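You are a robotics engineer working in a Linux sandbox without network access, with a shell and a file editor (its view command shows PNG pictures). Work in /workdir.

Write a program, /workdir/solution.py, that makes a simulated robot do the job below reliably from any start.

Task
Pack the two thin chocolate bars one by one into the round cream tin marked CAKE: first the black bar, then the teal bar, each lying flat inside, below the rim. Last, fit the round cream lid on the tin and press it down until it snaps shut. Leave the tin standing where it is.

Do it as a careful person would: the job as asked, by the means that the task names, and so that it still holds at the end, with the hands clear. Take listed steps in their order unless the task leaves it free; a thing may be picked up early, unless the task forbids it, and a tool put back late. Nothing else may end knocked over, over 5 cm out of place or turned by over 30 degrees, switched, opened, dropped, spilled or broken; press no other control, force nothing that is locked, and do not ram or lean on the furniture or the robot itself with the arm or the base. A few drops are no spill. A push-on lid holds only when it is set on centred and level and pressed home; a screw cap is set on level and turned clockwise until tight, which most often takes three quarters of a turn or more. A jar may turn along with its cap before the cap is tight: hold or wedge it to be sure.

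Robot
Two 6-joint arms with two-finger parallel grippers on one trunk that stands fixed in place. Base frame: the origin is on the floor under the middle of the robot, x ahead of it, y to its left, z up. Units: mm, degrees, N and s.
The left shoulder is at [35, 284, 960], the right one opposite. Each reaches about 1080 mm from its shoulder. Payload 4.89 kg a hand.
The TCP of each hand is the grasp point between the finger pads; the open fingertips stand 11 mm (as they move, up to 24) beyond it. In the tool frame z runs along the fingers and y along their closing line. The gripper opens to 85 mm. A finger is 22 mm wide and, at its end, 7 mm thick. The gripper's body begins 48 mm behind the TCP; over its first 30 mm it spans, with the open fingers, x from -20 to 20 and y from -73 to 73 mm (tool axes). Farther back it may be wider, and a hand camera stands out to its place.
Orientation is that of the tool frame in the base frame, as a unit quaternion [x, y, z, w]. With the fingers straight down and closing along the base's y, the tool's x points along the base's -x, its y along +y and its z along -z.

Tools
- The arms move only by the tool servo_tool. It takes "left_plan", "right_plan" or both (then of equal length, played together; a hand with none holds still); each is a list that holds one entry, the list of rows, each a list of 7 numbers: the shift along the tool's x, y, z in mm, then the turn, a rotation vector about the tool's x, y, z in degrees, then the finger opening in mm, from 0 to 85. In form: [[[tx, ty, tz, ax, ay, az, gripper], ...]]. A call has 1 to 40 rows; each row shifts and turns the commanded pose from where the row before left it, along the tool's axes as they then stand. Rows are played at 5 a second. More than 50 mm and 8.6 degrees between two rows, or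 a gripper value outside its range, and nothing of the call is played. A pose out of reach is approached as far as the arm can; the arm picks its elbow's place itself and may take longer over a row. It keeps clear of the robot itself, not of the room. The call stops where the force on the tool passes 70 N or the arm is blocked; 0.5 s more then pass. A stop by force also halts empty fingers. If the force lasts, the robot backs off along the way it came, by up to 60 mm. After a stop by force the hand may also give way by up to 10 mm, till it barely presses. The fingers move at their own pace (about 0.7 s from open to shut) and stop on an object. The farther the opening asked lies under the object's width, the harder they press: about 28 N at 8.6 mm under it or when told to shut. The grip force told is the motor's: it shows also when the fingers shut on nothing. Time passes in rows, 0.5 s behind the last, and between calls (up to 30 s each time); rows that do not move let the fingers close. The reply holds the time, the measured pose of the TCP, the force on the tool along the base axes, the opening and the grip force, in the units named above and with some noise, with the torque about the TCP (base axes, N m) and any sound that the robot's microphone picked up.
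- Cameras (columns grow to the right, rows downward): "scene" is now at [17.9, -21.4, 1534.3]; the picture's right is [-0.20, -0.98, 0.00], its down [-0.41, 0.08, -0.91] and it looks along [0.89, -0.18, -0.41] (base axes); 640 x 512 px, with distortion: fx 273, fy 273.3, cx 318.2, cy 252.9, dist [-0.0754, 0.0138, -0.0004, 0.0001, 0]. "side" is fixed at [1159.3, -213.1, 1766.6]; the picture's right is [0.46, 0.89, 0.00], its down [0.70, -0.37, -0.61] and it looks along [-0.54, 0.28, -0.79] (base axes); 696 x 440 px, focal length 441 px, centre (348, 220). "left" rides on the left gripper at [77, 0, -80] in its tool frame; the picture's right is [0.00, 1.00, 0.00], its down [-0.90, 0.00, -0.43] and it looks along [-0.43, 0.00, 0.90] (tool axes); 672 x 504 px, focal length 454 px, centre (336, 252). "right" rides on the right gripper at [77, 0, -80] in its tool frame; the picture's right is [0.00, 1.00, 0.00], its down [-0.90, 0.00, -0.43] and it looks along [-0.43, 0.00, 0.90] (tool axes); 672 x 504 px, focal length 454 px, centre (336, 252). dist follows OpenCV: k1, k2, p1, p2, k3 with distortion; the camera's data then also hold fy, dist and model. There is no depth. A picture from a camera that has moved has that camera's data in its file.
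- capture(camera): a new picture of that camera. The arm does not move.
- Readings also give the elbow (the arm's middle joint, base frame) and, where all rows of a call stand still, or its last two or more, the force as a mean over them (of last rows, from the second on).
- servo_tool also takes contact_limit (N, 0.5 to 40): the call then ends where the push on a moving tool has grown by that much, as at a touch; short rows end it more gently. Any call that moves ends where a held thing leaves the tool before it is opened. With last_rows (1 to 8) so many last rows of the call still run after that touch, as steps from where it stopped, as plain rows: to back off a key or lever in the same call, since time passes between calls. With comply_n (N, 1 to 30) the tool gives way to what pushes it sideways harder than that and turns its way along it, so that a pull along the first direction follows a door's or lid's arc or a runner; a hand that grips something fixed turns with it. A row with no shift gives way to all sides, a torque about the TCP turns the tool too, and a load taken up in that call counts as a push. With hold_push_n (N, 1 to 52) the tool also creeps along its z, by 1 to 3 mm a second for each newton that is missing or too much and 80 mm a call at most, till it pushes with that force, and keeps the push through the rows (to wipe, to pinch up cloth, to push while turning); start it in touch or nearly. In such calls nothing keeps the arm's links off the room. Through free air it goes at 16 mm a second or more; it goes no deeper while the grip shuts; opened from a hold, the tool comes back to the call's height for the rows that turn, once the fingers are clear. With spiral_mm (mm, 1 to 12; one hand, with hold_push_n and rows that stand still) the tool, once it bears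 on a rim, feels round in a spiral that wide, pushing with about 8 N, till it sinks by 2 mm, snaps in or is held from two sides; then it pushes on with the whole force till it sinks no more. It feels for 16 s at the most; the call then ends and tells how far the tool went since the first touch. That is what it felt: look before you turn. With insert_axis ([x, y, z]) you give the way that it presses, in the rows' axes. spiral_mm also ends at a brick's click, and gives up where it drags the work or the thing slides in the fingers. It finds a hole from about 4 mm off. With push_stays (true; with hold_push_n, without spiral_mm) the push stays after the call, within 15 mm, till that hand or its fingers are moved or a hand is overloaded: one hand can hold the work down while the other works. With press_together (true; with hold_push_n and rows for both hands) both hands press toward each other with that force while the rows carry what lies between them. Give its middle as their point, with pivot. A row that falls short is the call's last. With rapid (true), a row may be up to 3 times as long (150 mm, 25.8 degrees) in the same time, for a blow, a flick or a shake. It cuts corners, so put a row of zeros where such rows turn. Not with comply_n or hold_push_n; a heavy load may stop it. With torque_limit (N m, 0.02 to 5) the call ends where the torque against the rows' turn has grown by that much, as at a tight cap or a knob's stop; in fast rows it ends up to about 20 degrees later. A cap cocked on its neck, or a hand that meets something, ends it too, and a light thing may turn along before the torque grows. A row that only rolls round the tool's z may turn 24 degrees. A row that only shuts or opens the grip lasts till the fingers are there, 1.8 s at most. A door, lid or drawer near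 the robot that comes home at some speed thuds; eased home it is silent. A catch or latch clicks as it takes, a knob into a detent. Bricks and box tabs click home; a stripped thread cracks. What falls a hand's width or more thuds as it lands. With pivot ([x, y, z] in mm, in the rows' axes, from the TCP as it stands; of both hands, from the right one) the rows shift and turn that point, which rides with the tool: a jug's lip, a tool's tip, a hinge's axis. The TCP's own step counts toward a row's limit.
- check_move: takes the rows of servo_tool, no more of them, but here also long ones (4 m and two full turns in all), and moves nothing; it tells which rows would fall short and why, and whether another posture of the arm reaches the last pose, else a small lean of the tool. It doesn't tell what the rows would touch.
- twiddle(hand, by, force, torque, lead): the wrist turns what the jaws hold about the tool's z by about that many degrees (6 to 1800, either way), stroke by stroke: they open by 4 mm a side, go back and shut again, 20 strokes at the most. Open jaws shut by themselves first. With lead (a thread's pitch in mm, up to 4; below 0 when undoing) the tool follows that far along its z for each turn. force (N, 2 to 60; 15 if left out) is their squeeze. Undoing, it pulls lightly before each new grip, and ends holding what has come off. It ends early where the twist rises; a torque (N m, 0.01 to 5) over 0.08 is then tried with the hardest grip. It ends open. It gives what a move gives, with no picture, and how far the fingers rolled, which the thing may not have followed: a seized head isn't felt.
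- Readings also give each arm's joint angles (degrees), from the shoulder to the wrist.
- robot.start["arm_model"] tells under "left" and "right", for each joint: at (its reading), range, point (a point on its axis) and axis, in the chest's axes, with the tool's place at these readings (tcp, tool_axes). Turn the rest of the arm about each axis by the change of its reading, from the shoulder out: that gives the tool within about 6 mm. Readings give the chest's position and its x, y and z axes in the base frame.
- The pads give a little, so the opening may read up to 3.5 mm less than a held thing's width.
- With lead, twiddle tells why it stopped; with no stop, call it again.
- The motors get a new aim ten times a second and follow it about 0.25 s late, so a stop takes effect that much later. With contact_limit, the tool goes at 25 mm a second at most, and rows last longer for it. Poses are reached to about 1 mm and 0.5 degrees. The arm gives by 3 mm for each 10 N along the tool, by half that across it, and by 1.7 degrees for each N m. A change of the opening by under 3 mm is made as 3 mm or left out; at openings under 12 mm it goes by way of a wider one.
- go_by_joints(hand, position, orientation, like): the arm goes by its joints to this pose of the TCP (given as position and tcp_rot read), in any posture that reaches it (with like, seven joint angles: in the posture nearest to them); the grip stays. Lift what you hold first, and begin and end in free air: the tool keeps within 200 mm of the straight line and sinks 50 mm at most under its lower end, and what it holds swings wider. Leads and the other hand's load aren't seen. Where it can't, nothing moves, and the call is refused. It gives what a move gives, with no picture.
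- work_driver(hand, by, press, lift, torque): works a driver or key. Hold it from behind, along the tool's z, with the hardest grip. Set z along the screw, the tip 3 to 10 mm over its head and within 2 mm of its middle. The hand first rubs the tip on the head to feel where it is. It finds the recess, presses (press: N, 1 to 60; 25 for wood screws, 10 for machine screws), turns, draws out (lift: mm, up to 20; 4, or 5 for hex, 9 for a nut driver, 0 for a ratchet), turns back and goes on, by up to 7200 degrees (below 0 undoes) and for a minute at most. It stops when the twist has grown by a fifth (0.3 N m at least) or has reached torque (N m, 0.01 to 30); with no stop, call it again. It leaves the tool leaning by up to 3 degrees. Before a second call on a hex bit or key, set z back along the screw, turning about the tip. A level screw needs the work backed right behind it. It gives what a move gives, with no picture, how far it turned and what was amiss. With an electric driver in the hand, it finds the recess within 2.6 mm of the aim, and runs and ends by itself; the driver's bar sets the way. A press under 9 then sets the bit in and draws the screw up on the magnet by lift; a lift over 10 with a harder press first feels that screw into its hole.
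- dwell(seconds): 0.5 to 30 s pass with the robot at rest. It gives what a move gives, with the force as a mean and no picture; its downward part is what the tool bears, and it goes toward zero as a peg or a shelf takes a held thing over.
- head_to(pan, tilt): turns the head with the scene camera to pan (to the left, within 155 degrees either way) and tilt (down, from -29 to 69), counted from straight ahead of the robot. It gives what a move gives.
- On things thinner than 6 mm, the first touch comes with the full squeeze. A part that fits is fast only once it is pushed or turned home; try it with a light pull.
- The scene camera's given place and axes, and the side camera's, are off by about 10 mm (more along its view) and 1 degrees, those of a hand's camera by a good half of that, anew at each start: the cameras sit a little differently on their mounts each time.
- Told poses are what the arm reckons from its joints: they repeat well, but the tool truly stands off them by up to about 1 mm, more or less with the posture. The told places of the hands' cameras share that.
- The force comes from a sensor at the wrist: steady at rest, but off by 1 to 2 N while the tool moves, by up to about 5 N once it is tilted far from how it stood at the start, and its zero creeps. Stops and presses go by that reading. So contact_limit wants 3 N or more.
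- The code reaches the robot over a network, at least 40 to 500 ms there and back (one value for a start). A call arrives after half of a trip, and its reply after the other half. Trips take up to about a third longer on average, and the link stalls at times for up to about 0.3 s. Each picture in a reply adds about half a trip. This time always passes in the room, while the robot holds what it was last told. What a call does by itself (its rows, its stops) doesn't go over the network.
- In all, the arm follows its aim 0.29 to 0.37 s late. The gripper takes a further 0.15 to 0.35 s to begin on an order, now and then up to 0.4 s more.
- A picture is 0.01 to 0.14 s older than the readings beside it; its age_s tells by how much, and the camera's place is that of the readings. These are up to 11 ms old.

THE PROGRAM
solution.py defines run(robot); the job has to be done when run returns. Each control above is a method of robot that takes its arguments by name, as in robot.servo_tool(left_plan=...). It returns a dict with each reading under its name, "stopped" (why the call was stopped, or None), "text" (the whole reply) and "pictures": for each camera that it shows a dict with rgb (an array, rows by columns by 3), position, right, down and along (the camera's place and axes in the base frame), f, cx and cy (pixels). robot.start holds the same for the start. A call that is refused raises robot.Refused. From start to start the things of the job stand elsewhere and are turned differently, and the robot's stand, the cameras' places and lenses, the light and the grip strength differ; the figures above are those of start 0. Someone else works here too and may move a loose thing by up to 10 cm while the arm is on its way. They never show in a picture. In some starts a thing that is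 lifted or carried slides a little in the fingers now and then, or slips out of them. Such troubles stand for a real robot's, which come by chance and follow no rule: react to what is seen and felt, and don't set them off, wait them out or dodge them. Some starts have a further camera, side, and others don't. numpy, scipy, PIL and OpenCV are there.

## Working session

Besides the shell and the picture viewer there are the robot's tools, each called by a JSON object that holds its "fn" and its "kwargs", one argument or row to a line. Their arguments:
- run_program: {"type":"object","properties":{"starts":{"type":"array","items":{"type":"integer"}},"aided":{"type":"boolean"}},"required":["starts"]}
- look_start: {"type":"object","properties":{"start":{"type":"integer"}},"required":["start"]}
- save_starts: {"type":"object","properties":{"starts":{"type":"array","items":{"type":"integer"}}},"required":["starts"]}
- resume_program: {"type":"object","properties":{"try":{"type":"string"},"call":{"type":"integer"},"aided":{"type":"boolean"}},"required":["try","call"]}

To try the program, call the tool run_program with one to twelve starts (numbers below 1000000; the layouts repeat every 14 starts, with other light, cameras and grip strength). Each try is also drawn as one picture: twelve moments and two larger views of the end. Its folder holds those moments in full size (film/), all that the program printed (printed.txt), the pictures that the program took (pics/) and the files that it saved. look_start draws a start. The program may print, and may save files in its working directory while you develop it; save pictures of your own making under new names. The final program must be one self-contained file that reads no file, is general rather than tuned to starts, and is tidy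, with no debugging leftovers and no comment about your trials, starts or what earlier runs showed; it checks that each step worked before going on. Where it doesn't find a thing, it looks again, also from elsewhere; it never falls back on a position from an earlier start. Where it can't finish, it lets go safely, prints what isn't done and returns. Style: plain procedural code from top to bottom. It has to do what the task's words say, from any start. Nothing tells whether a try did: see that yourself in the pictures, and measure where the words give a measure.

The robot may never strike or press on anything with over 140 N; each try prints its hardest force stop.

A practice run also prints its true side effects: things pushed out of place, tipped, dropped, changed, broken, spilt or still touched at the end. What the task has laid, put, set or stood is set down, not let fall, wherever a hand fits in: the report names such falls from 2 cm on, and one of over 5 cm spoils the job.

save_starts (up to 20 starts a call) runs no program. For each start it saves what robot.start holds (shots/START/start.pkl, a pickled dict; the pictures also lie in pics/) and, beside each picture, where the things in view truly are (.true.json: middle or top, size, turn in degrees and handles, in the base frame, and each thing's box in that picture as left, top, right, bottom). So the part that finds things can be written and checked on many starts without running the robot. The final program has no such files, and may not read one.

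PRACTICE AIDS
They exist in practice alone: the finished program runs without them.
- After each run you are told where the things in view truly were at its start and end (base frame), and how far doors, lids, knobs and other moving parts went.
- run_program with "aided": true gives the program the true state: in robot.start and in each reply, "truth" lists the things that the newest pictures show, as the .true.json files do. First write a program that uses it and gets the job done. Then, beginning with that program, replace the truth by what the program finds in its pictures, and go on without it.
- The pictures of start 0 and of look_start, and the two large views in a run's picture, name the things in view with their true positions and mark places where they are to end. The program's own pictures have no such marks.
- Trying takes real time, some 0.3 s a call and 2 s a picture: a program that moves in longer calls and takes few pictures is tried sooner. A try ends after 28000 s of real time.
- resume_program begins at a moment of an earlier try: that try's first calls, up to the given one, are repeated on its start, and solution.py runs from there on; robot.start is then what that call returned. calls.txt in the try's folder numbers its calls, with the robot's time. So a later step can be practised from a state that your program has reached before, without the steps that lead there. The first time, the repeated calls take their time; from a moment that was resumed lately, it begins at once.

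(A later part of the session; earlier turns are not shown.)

View /tmp/a.png

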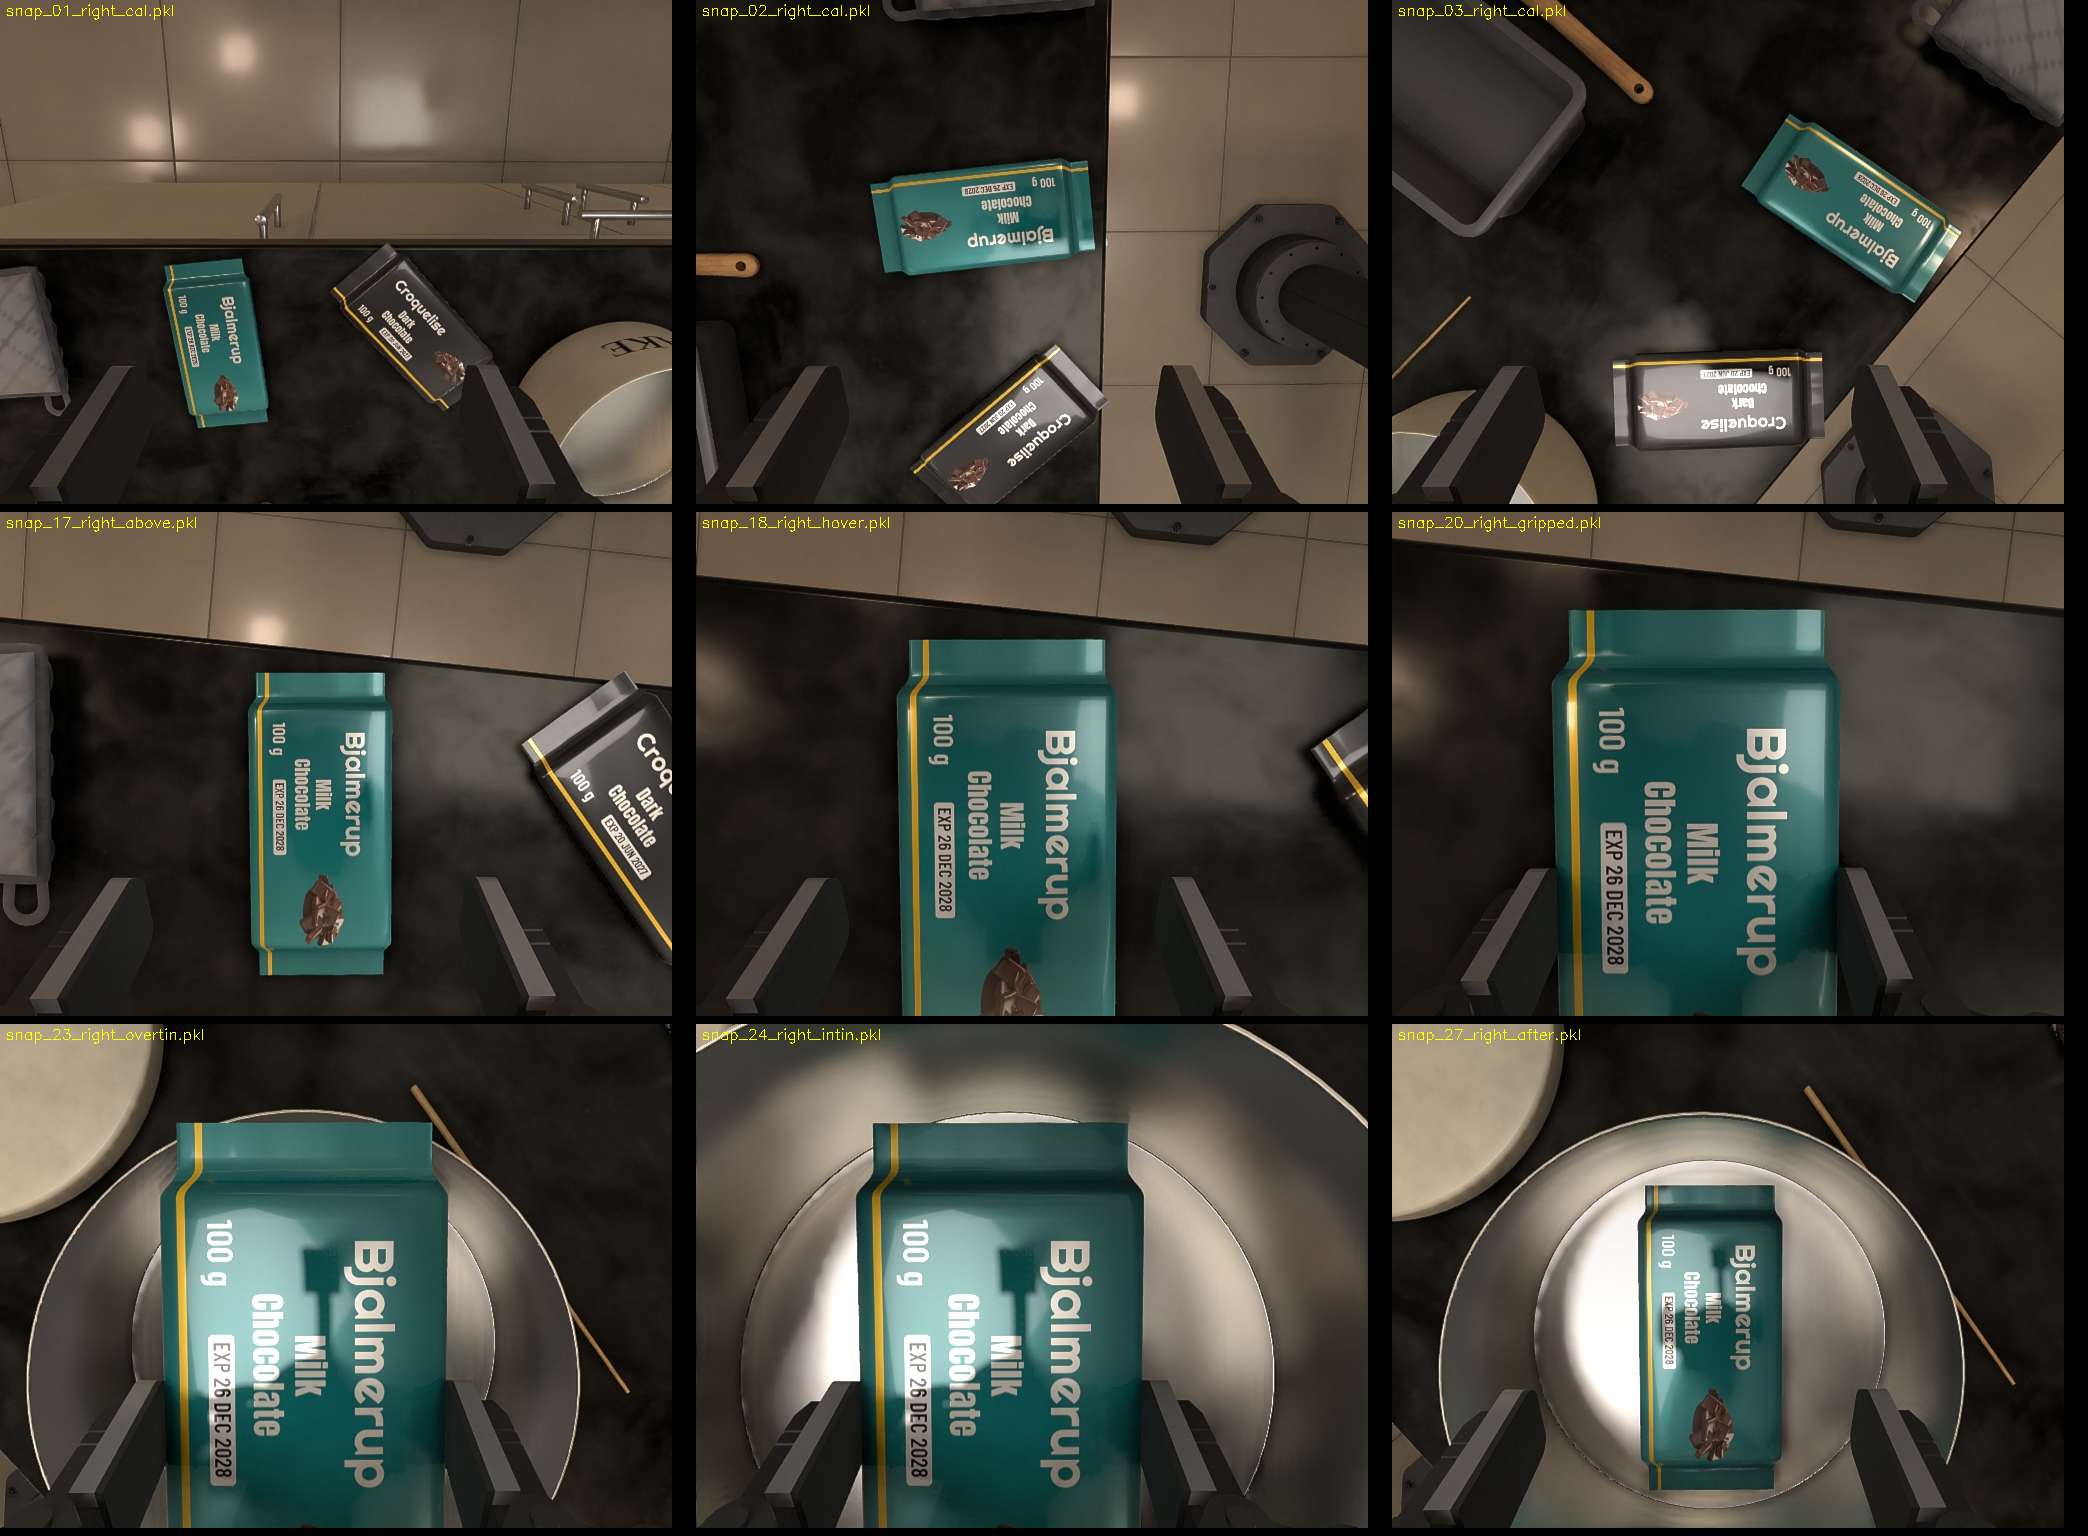

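View /tmp/b.png

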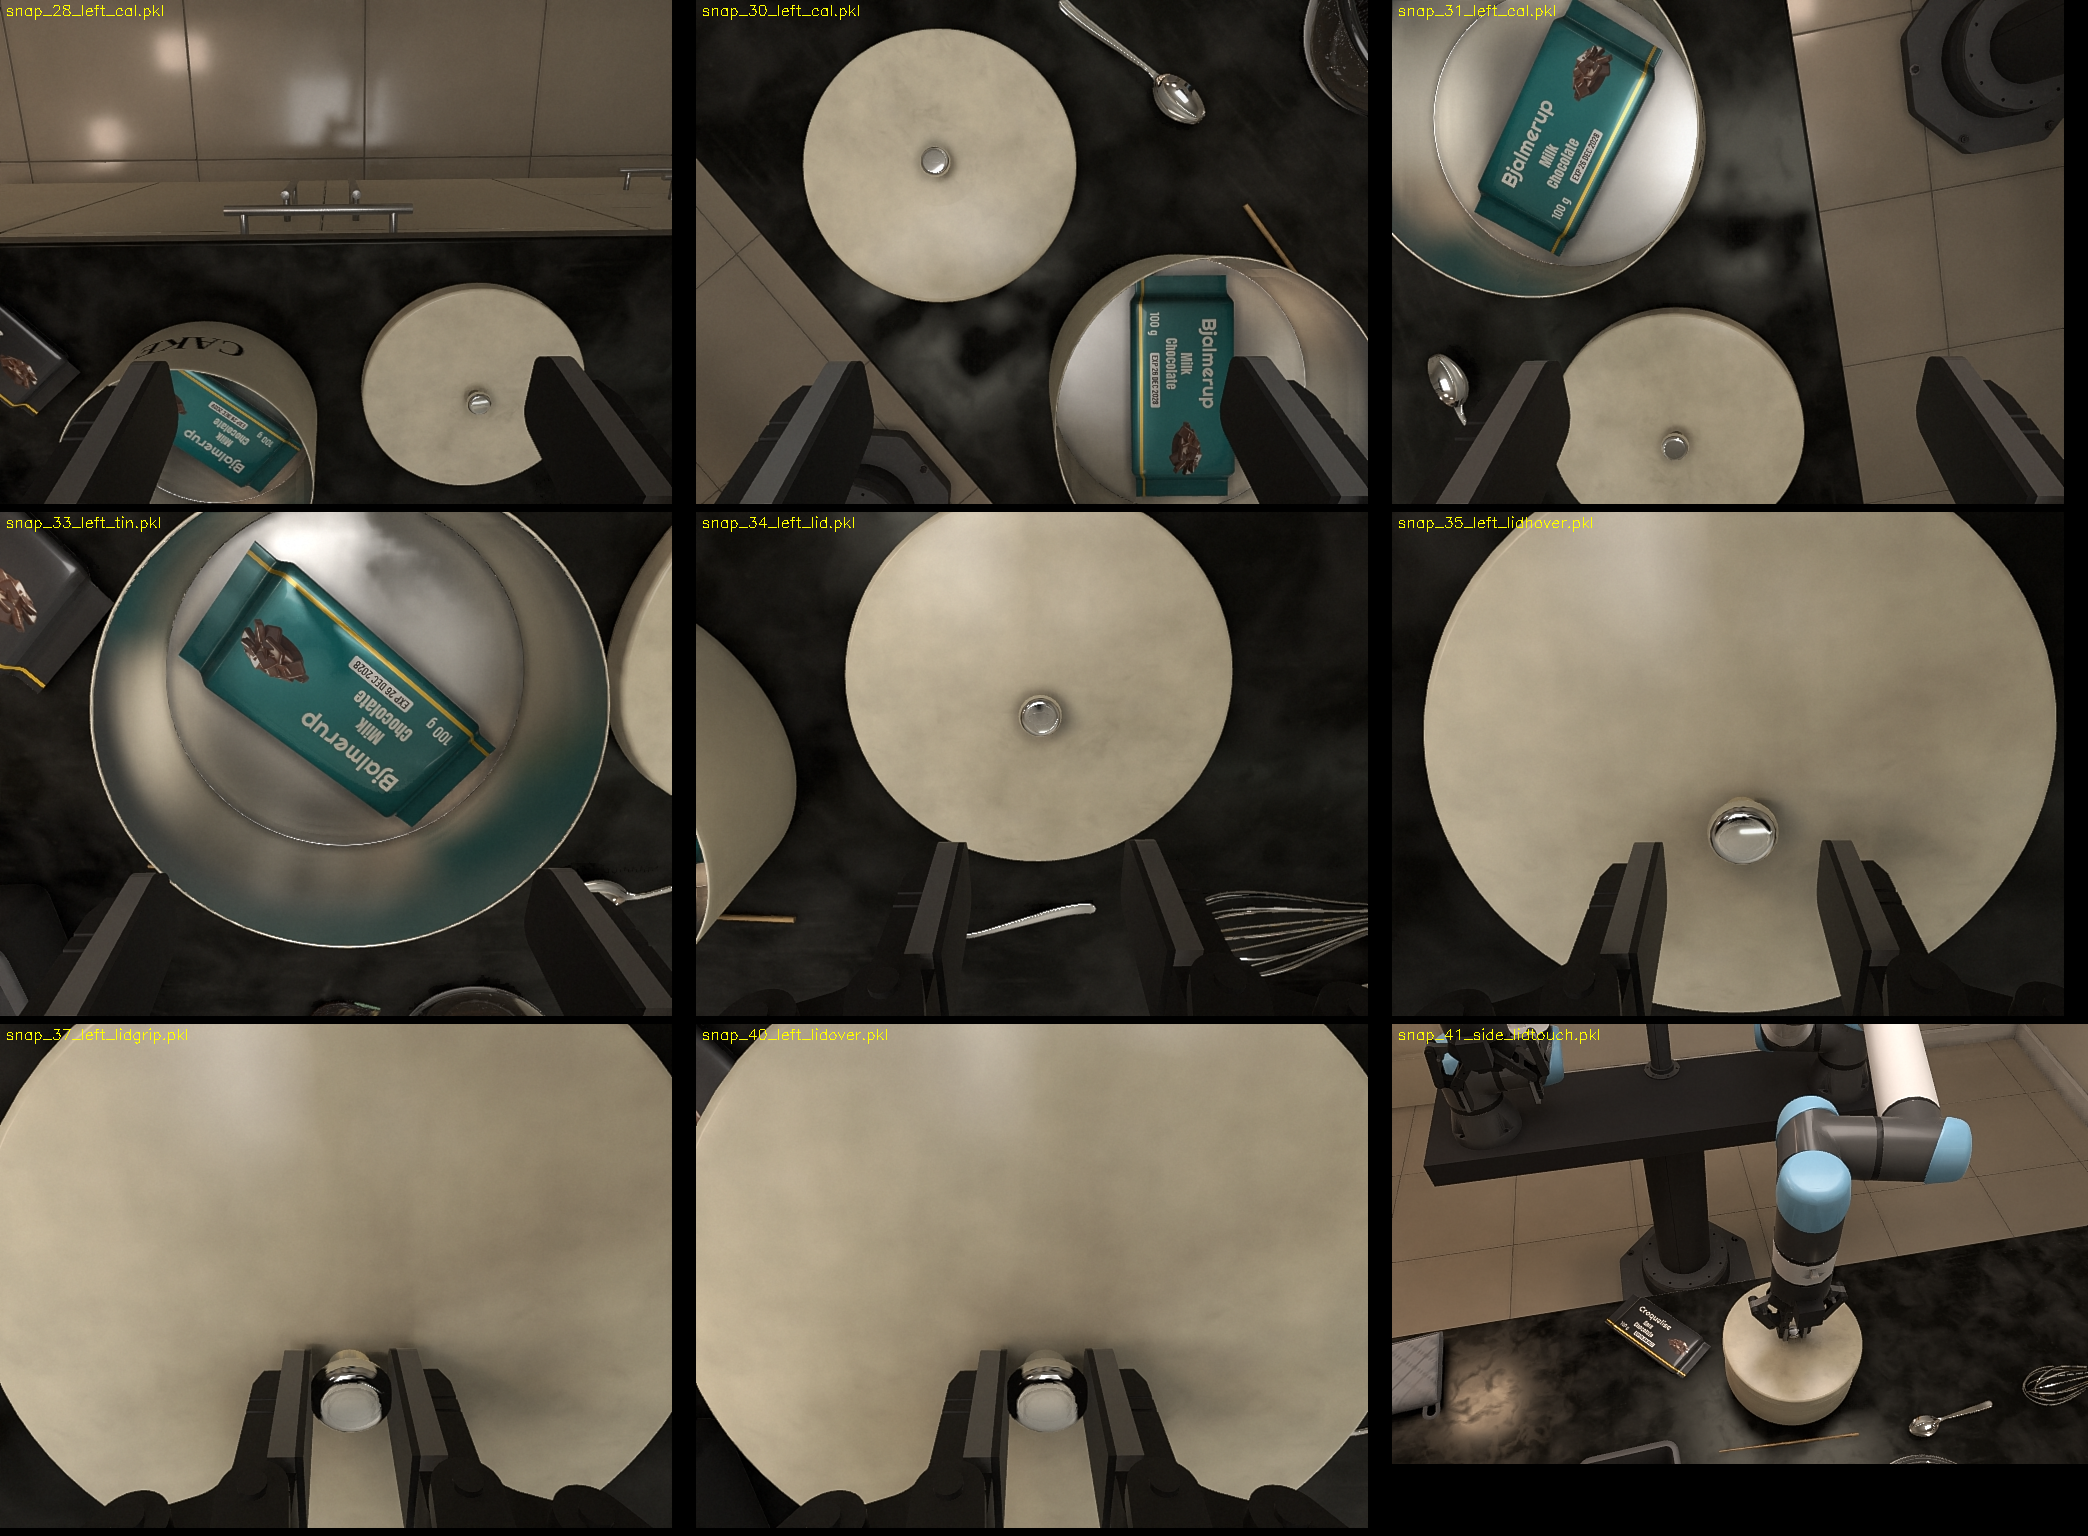

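```bash
cd /workdir; cat > dev/lib0.py <<'E'
import numpy as np, cv2, pickle
from scipy.spatial.transform import Rotation as Rot

UP=np.array([0,0,1.])
BASE={'right':np.array([60,-420,960.]),'left':np.array([60,420,960.])}
SIDE={'right':1,'left':-1}
def unit(az):
    a=np.radians(az); return np.array([np.cos(a),np.sin(a),0.])
def heading(v): return np.degrees(np.arctan2(v[1],v[0]))
def rot(axis,deg): return Rot.from_rotvec(np.asarray(axis)*np.radians(deg)).as_matrix()
def frame(az,tilt):
    e=unit(az); t=np.radians(tilt)
    x=np.cos(t)*e+np.sin(t)*UP; z=np.sin(t)*e-np.cos(t)*UP
    return np.column_stack([x,np.cross(z,x),z])
def joints(hand,p,R):
    m=np.array([1,SIDE[hand],1])
    x=R[:,0]*m; z=R[:,2]*m
    w=(np.asarray(p)-BASE[hand])*m-242*z
    j1=np.arctan2(w[1],w[0])-np.arcsin(min(1,134/np.hypot(w[0],w[1])))
    n=np.array([-np.sin(j1),np.cos(j1),0])
    a=np.cross(z,n); a/=np.linalg.norm(a)
    D=np.linalg.norm(w-100*a-134*n)
    j7=np.degrees(np.arctan2(np.cross(-a,x)@z,-a@x))
    return np.degrees(j1),D,j7
def ok(hand,p,R,lim=805):
    j=joints(hand,p,R); return j[1]<=lim and abs(j[2])<=172
def pull(hand,p,R):
    p=np.array(p,float)
    while joints(hand,p,R)[1]>808: p-=2*unit(heading(p-BASE[hand]))
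    return p
S={}
def note(r):
    S['r']=r
    for l in r['text'].split('\n'):
        if not l.startswith(('left_','right_','time_s','chest','head pan','left joints allow','right joints allow')): print('   >>',l[:200])
    return r
def pose(hand):
    r=S['r']; return np.array(r[hand+'_position'],float),Rot.from_quat(r[hand+'_tcp_rot']).as_matrix()
def path(hand,p0,R0,p1,R1,step=45,turn=8):
    a0,a1=heading(R0[:,1]),heading(R1[:,1])
    j0,j1=joints(hand,p0,R0),joints(hand,p1,R1)
    want=((j1[0]-j0[0])-(j1[2]-j0[2]))*SIDE[hand]
    da=a1-a0+360*round((want-(a1-a0))/360)
    rest=Rot.from_matrix(R0.T@rot(UP,-da)@R1).as_rotvec()
    n=int(max(1,np.ceil(np.linalg.norm(p1-p0)/step),np.ceil((abs(da)+np.degrees(np.linalg.norm(rest)))/turn)))
    while 1:
        out=[]
        for k in range(1,n+1):
            R=rot(UP,da*k/n)@R0@Rot.from_rotvec(rest*k/n).as_matrix()
            out.append((pull(hand,p0+(p1-p0)*k/n,R),R))
        if np.linalg.norm(np.diff([p0]+[o[0] for o in out],axis=0),axis=1).max()<=step+2: return out
        n+=1
def move(robot,hand,p,R=None,grip=None,step=45,turn=8,still=2,**kw):
    p0,R0=pose(hand); R=R0 if R is None else R
    if grip is not None: S[hand]=grip
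    rows=[]
    for q,Q in path(hand,p0,R0,np.asarray(p,float),R,step,turn):
        rows.append([*map(float,R0.T@(q-p0)),*map(float,np.degrees(Rot.from_matrix(R0.T@Q).as_rotvec())),float(S[hand])]); p0,R0=q,Q
    rows+=[[0,0,0,0,0,0,float(S[hand])]]*still
    for i in range(0,len(rows),40):
        r=note(robot.servo_tool(**{hand+'_plan':[rows[i:i+40]]},**kw))
        if r['stopped']: break
    q,Q=pose(hand)
    print('move',hand,np.round(p,1),'err',np.round(q-p,2),np.round(np.degrees(Rot.from_matrix(R.T@Q).as_rotvec()),2),'F',r[hand+'_ft_force'],r.get(hand+'_mean force'),'gap',r[hand+'_finger_gap'],r[hand+'_finger_force'],np.round(joints(hand,q,Q),1),'t',r['time_s'])
    return r
def grip(robot,hand,g,n=1):
    S[hand]=g
    r=note(robot.servo_tool(**{hand+'_plan':[[[0,0,0,0,0,0,g]]*n]}))
    print('grip',g,r[hand+'_position'],r[hand+'_finger_gap'],r[hand+'_finger_force'],r[hand+'_ft_force'],r['time_s'])
    return r
def snap(robot,cam,name):
    r=robot.capture(camera=cam)
    S['n']=S.get('n',0)+1
    d={**S['r'],**r}
    pickle.dump(d,open('snap_%02d_%s_%s.pkl'%(S['n'],cam,name),'wb'))
    for t in r.get('truth',[]):
        if t['name'] in('chocolate bar','biscuit tin','lid'):
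            print('      truth',name,t['name'],t['centre'],t['yaw'],t['tilt'])
    return r
CAM=np.array([77,0,-80.])
def view(hand,T,off,d):
    rho=heading(np.asarray(T)-BASE[hand])
    for lean in range(0,60,2):
        L=rot(unit(rho-90),lean)
        R=L@frame(rho+SIDE[hand]*off,25.5)
        p=np.asarray(T)+L@UP*d-R@CAM
        if ok(hand,p,R,795): break
    print('view',off,d,'lean',lean)
    return p,R
E
cat > dev/exp2.py <<'E'
def things(r,name):
    return [t for t in r['truth'] if t['name']==name]
def nearest(r,name,p):
    c=things(r,name)
    return min(c,key=lambda t:np.linalg.norm(np.array(t['centre'])[:2]-p[:2])) if c else None
def calib(robot,hand,c):
    T=np.array([c[0],c[1],965.])
    for off,d,dx,dy in [(325,230,0,0),(250,340,40,-50),(170,210,0,0),(90,340,-40,60),(20,230,0,0)]:
        move(robot,hand,*view(hand,T+[dx,dy,0],off,d)); snap(robot,hand,'cal')
def run(robot):
    note(robot.start); S['left']=S['right']=85
    bars=sorted(things(robot.start,'chocolate bar'),key=lambda t:-t['centre'][1])
    c=np.array(things(robot.start,'biscuit tin')[0]['centre'])
    move(robot,'left',[450,420,1220],frame(180,0))
    move(robot,'right',*view('right',[790,20,880],170,430)); snap(robot,'right','survey')
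    move(robot,'right',*view('right',[790,-220,880],170,430)); snap(robot,'right','survey')
    calib(robot,'right',c)
    for k,b in enumerate(bars):
        for it in range(4):
            p=np.array(b['centre'])
            rho=heading(p-BASE['right'])
            opts=[a for a in (b['yaw'],b['yaw']+180) if ok('right',[p[0],p[1],935],frame(a,22)) and ok('right',[p[0],p[1],895],frame(a,22))]
            if not opts: print('NO GRASP'); return
            az=min(opts,key=lambda a:-np.cos(np.radians(a-rho)))
            R=frame(az,22)
            move(robot,'right',pull('right',[p[0],p[1],1020],R),R); r=snap(robot,'right','above')
            b=nearest(r,'chocolate bar',p)
            if np.linalg.norm(b['centre']-p)>2: print('MOVED'); continue
            move(robot,'right',[p[0],p[1],935],R); r=snap(robot,'right','hover')
            b=nearest(r,'chocolate bar',p)
            if np.linalg.norm(b['centre']-p)>2:
                print('MOVED'); move(robot,'right',pull('right',[p[0],p[1],1020],R),R); continue
            break
        move(robot,'right',[p[0],p[1],905],R,contact_limit=5,still=0)
        r=move(robot,'right',[p[0],p[1],885],R,contact_limit=4,step=2,still=0)
        q,_=pose('right')
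        move(robot,'right',[p[0],p[1],q[2]+4],R)
        grip(robot,'right',60,3); snap(robot,'right','gripped')
        r=move(robot,'right',pull('right',[p[0],p[1],1005],R),R,step=25); snap(robot,'right','lifted')
        j7=joints('right',*pose('right'))[2]
        rho=heading(c-BASE['right'])
        R=frame(rho+(12 if j7>0 else -28),22)
        r=move(robot,'right',[c[0],c[1],1005],R,step=30); r=snap(robot,'right','overtin')
        if r['truth'] and S['r']['right_finger_gap']<70:
            print('LOST'); snap(robot,'side','lost'); grip(robot,'right',85); move(robot,'right',*view('right',[790,-50,880],20,400)); snap(robot,'right','lost'); return
        c=np.array(things(r,'biscuit tin')[0]['centre'])
        move(robot,'right',[c[0],c[1],1005],R)
        move(robot,'right',[c[0],c[1],930],R,contact_limit=6,step=20); snap(robot,'right','intin')
        r=move(robot,'right',[c[0],c[1],885],R,contact_limit=4,step=2,still=0)
        grip(robot,'right',85,3); r=snap(robot,'right','released')
        move(robot,'right',[c[0],c[1],1030],R,step=25); snap(robot,'right','after')
    move(robot,'right',[c[0]-130,c[1]-330,1060],frame(68,75)); snap(robot,'right','monitor')
    move(robot,'left',*view('left',[790,300,880],170,430)); r=snap(robot,'left','survey')
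    calib(robot,'left',c)
    R=frame(180,0)
    move(robot,'left',[c[0],c[1],1060],R); r=snap(robot,'left','tin')
    move(robot,'left',[790,340,1060],R,grip=45); r=snap(robot,'left','lid')
    if not things(r,'lid'): print('no lid truth'); return
    for it in range(3):
        l=np.array(things(r,'lid')[0]['centre'])
        move(robot,'left',[l[0],l[1],1030],R); r=snap(robot,'left','lidabove')
        if np.linalg.norm(things(r,'lid')[0]['centre']-l)>2: print('MOVED'); continue
        move(robot,'left',[l[0],l[1],955],R); r=snap(robot,'left','lidhover')
        if np.linalg.norm(things(r,'lid')[0]['centre']-l)>2: print('MOVED'); move(robot,'left',[l[0],l[1],1030],R); continue
        break
    r=move(robot,'left',[l[0],l[1],900],R,contact_limit=4,step=3,still=0)
    q,_=pose('left'); move(robot,'left',[l[0],l[1],q[2]+4],R)
    grip(robot,'left',0,3); snap(robot,'left','lidgrip')
    move(robot,'left',[l[0],l[1],1040],R,step=25); snap(robot,'left','lidlift')
    move(robot,'left',[c[0],c[1],1040],R,step=25); r=snap(robot,'left','lidover'); snap(robot,'right','monitor')
    if S['r']['left_finger_gap']<10: print('LOST'); snap(robot,'side','lost'); return
    r=move(robot,'left',[c[0],c[1],980],R,contact_limit=4,step=1.5,still=0); snap(robot,'right','monitor')
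    r=note(robot.servo_tool(left_plan=[[[0,0,0,0,0,0,0]]*8],hold_push_n=25)); print('push',r['left_position'],r['left_ft_force'])
    r=note(robot.dwell(seconds=1)); print('dwell',r['left_position'],r['left_ft_force'])
    grip(robot,'left',45,3)
    move(robot,'left',[c[0],c[1],1080],R); snap(robot,'left','end'); snap(robot,'right','monitor')
E
cat dev/lib0.py dev/exp2.py > solution.py
```

```text
(no output)
```

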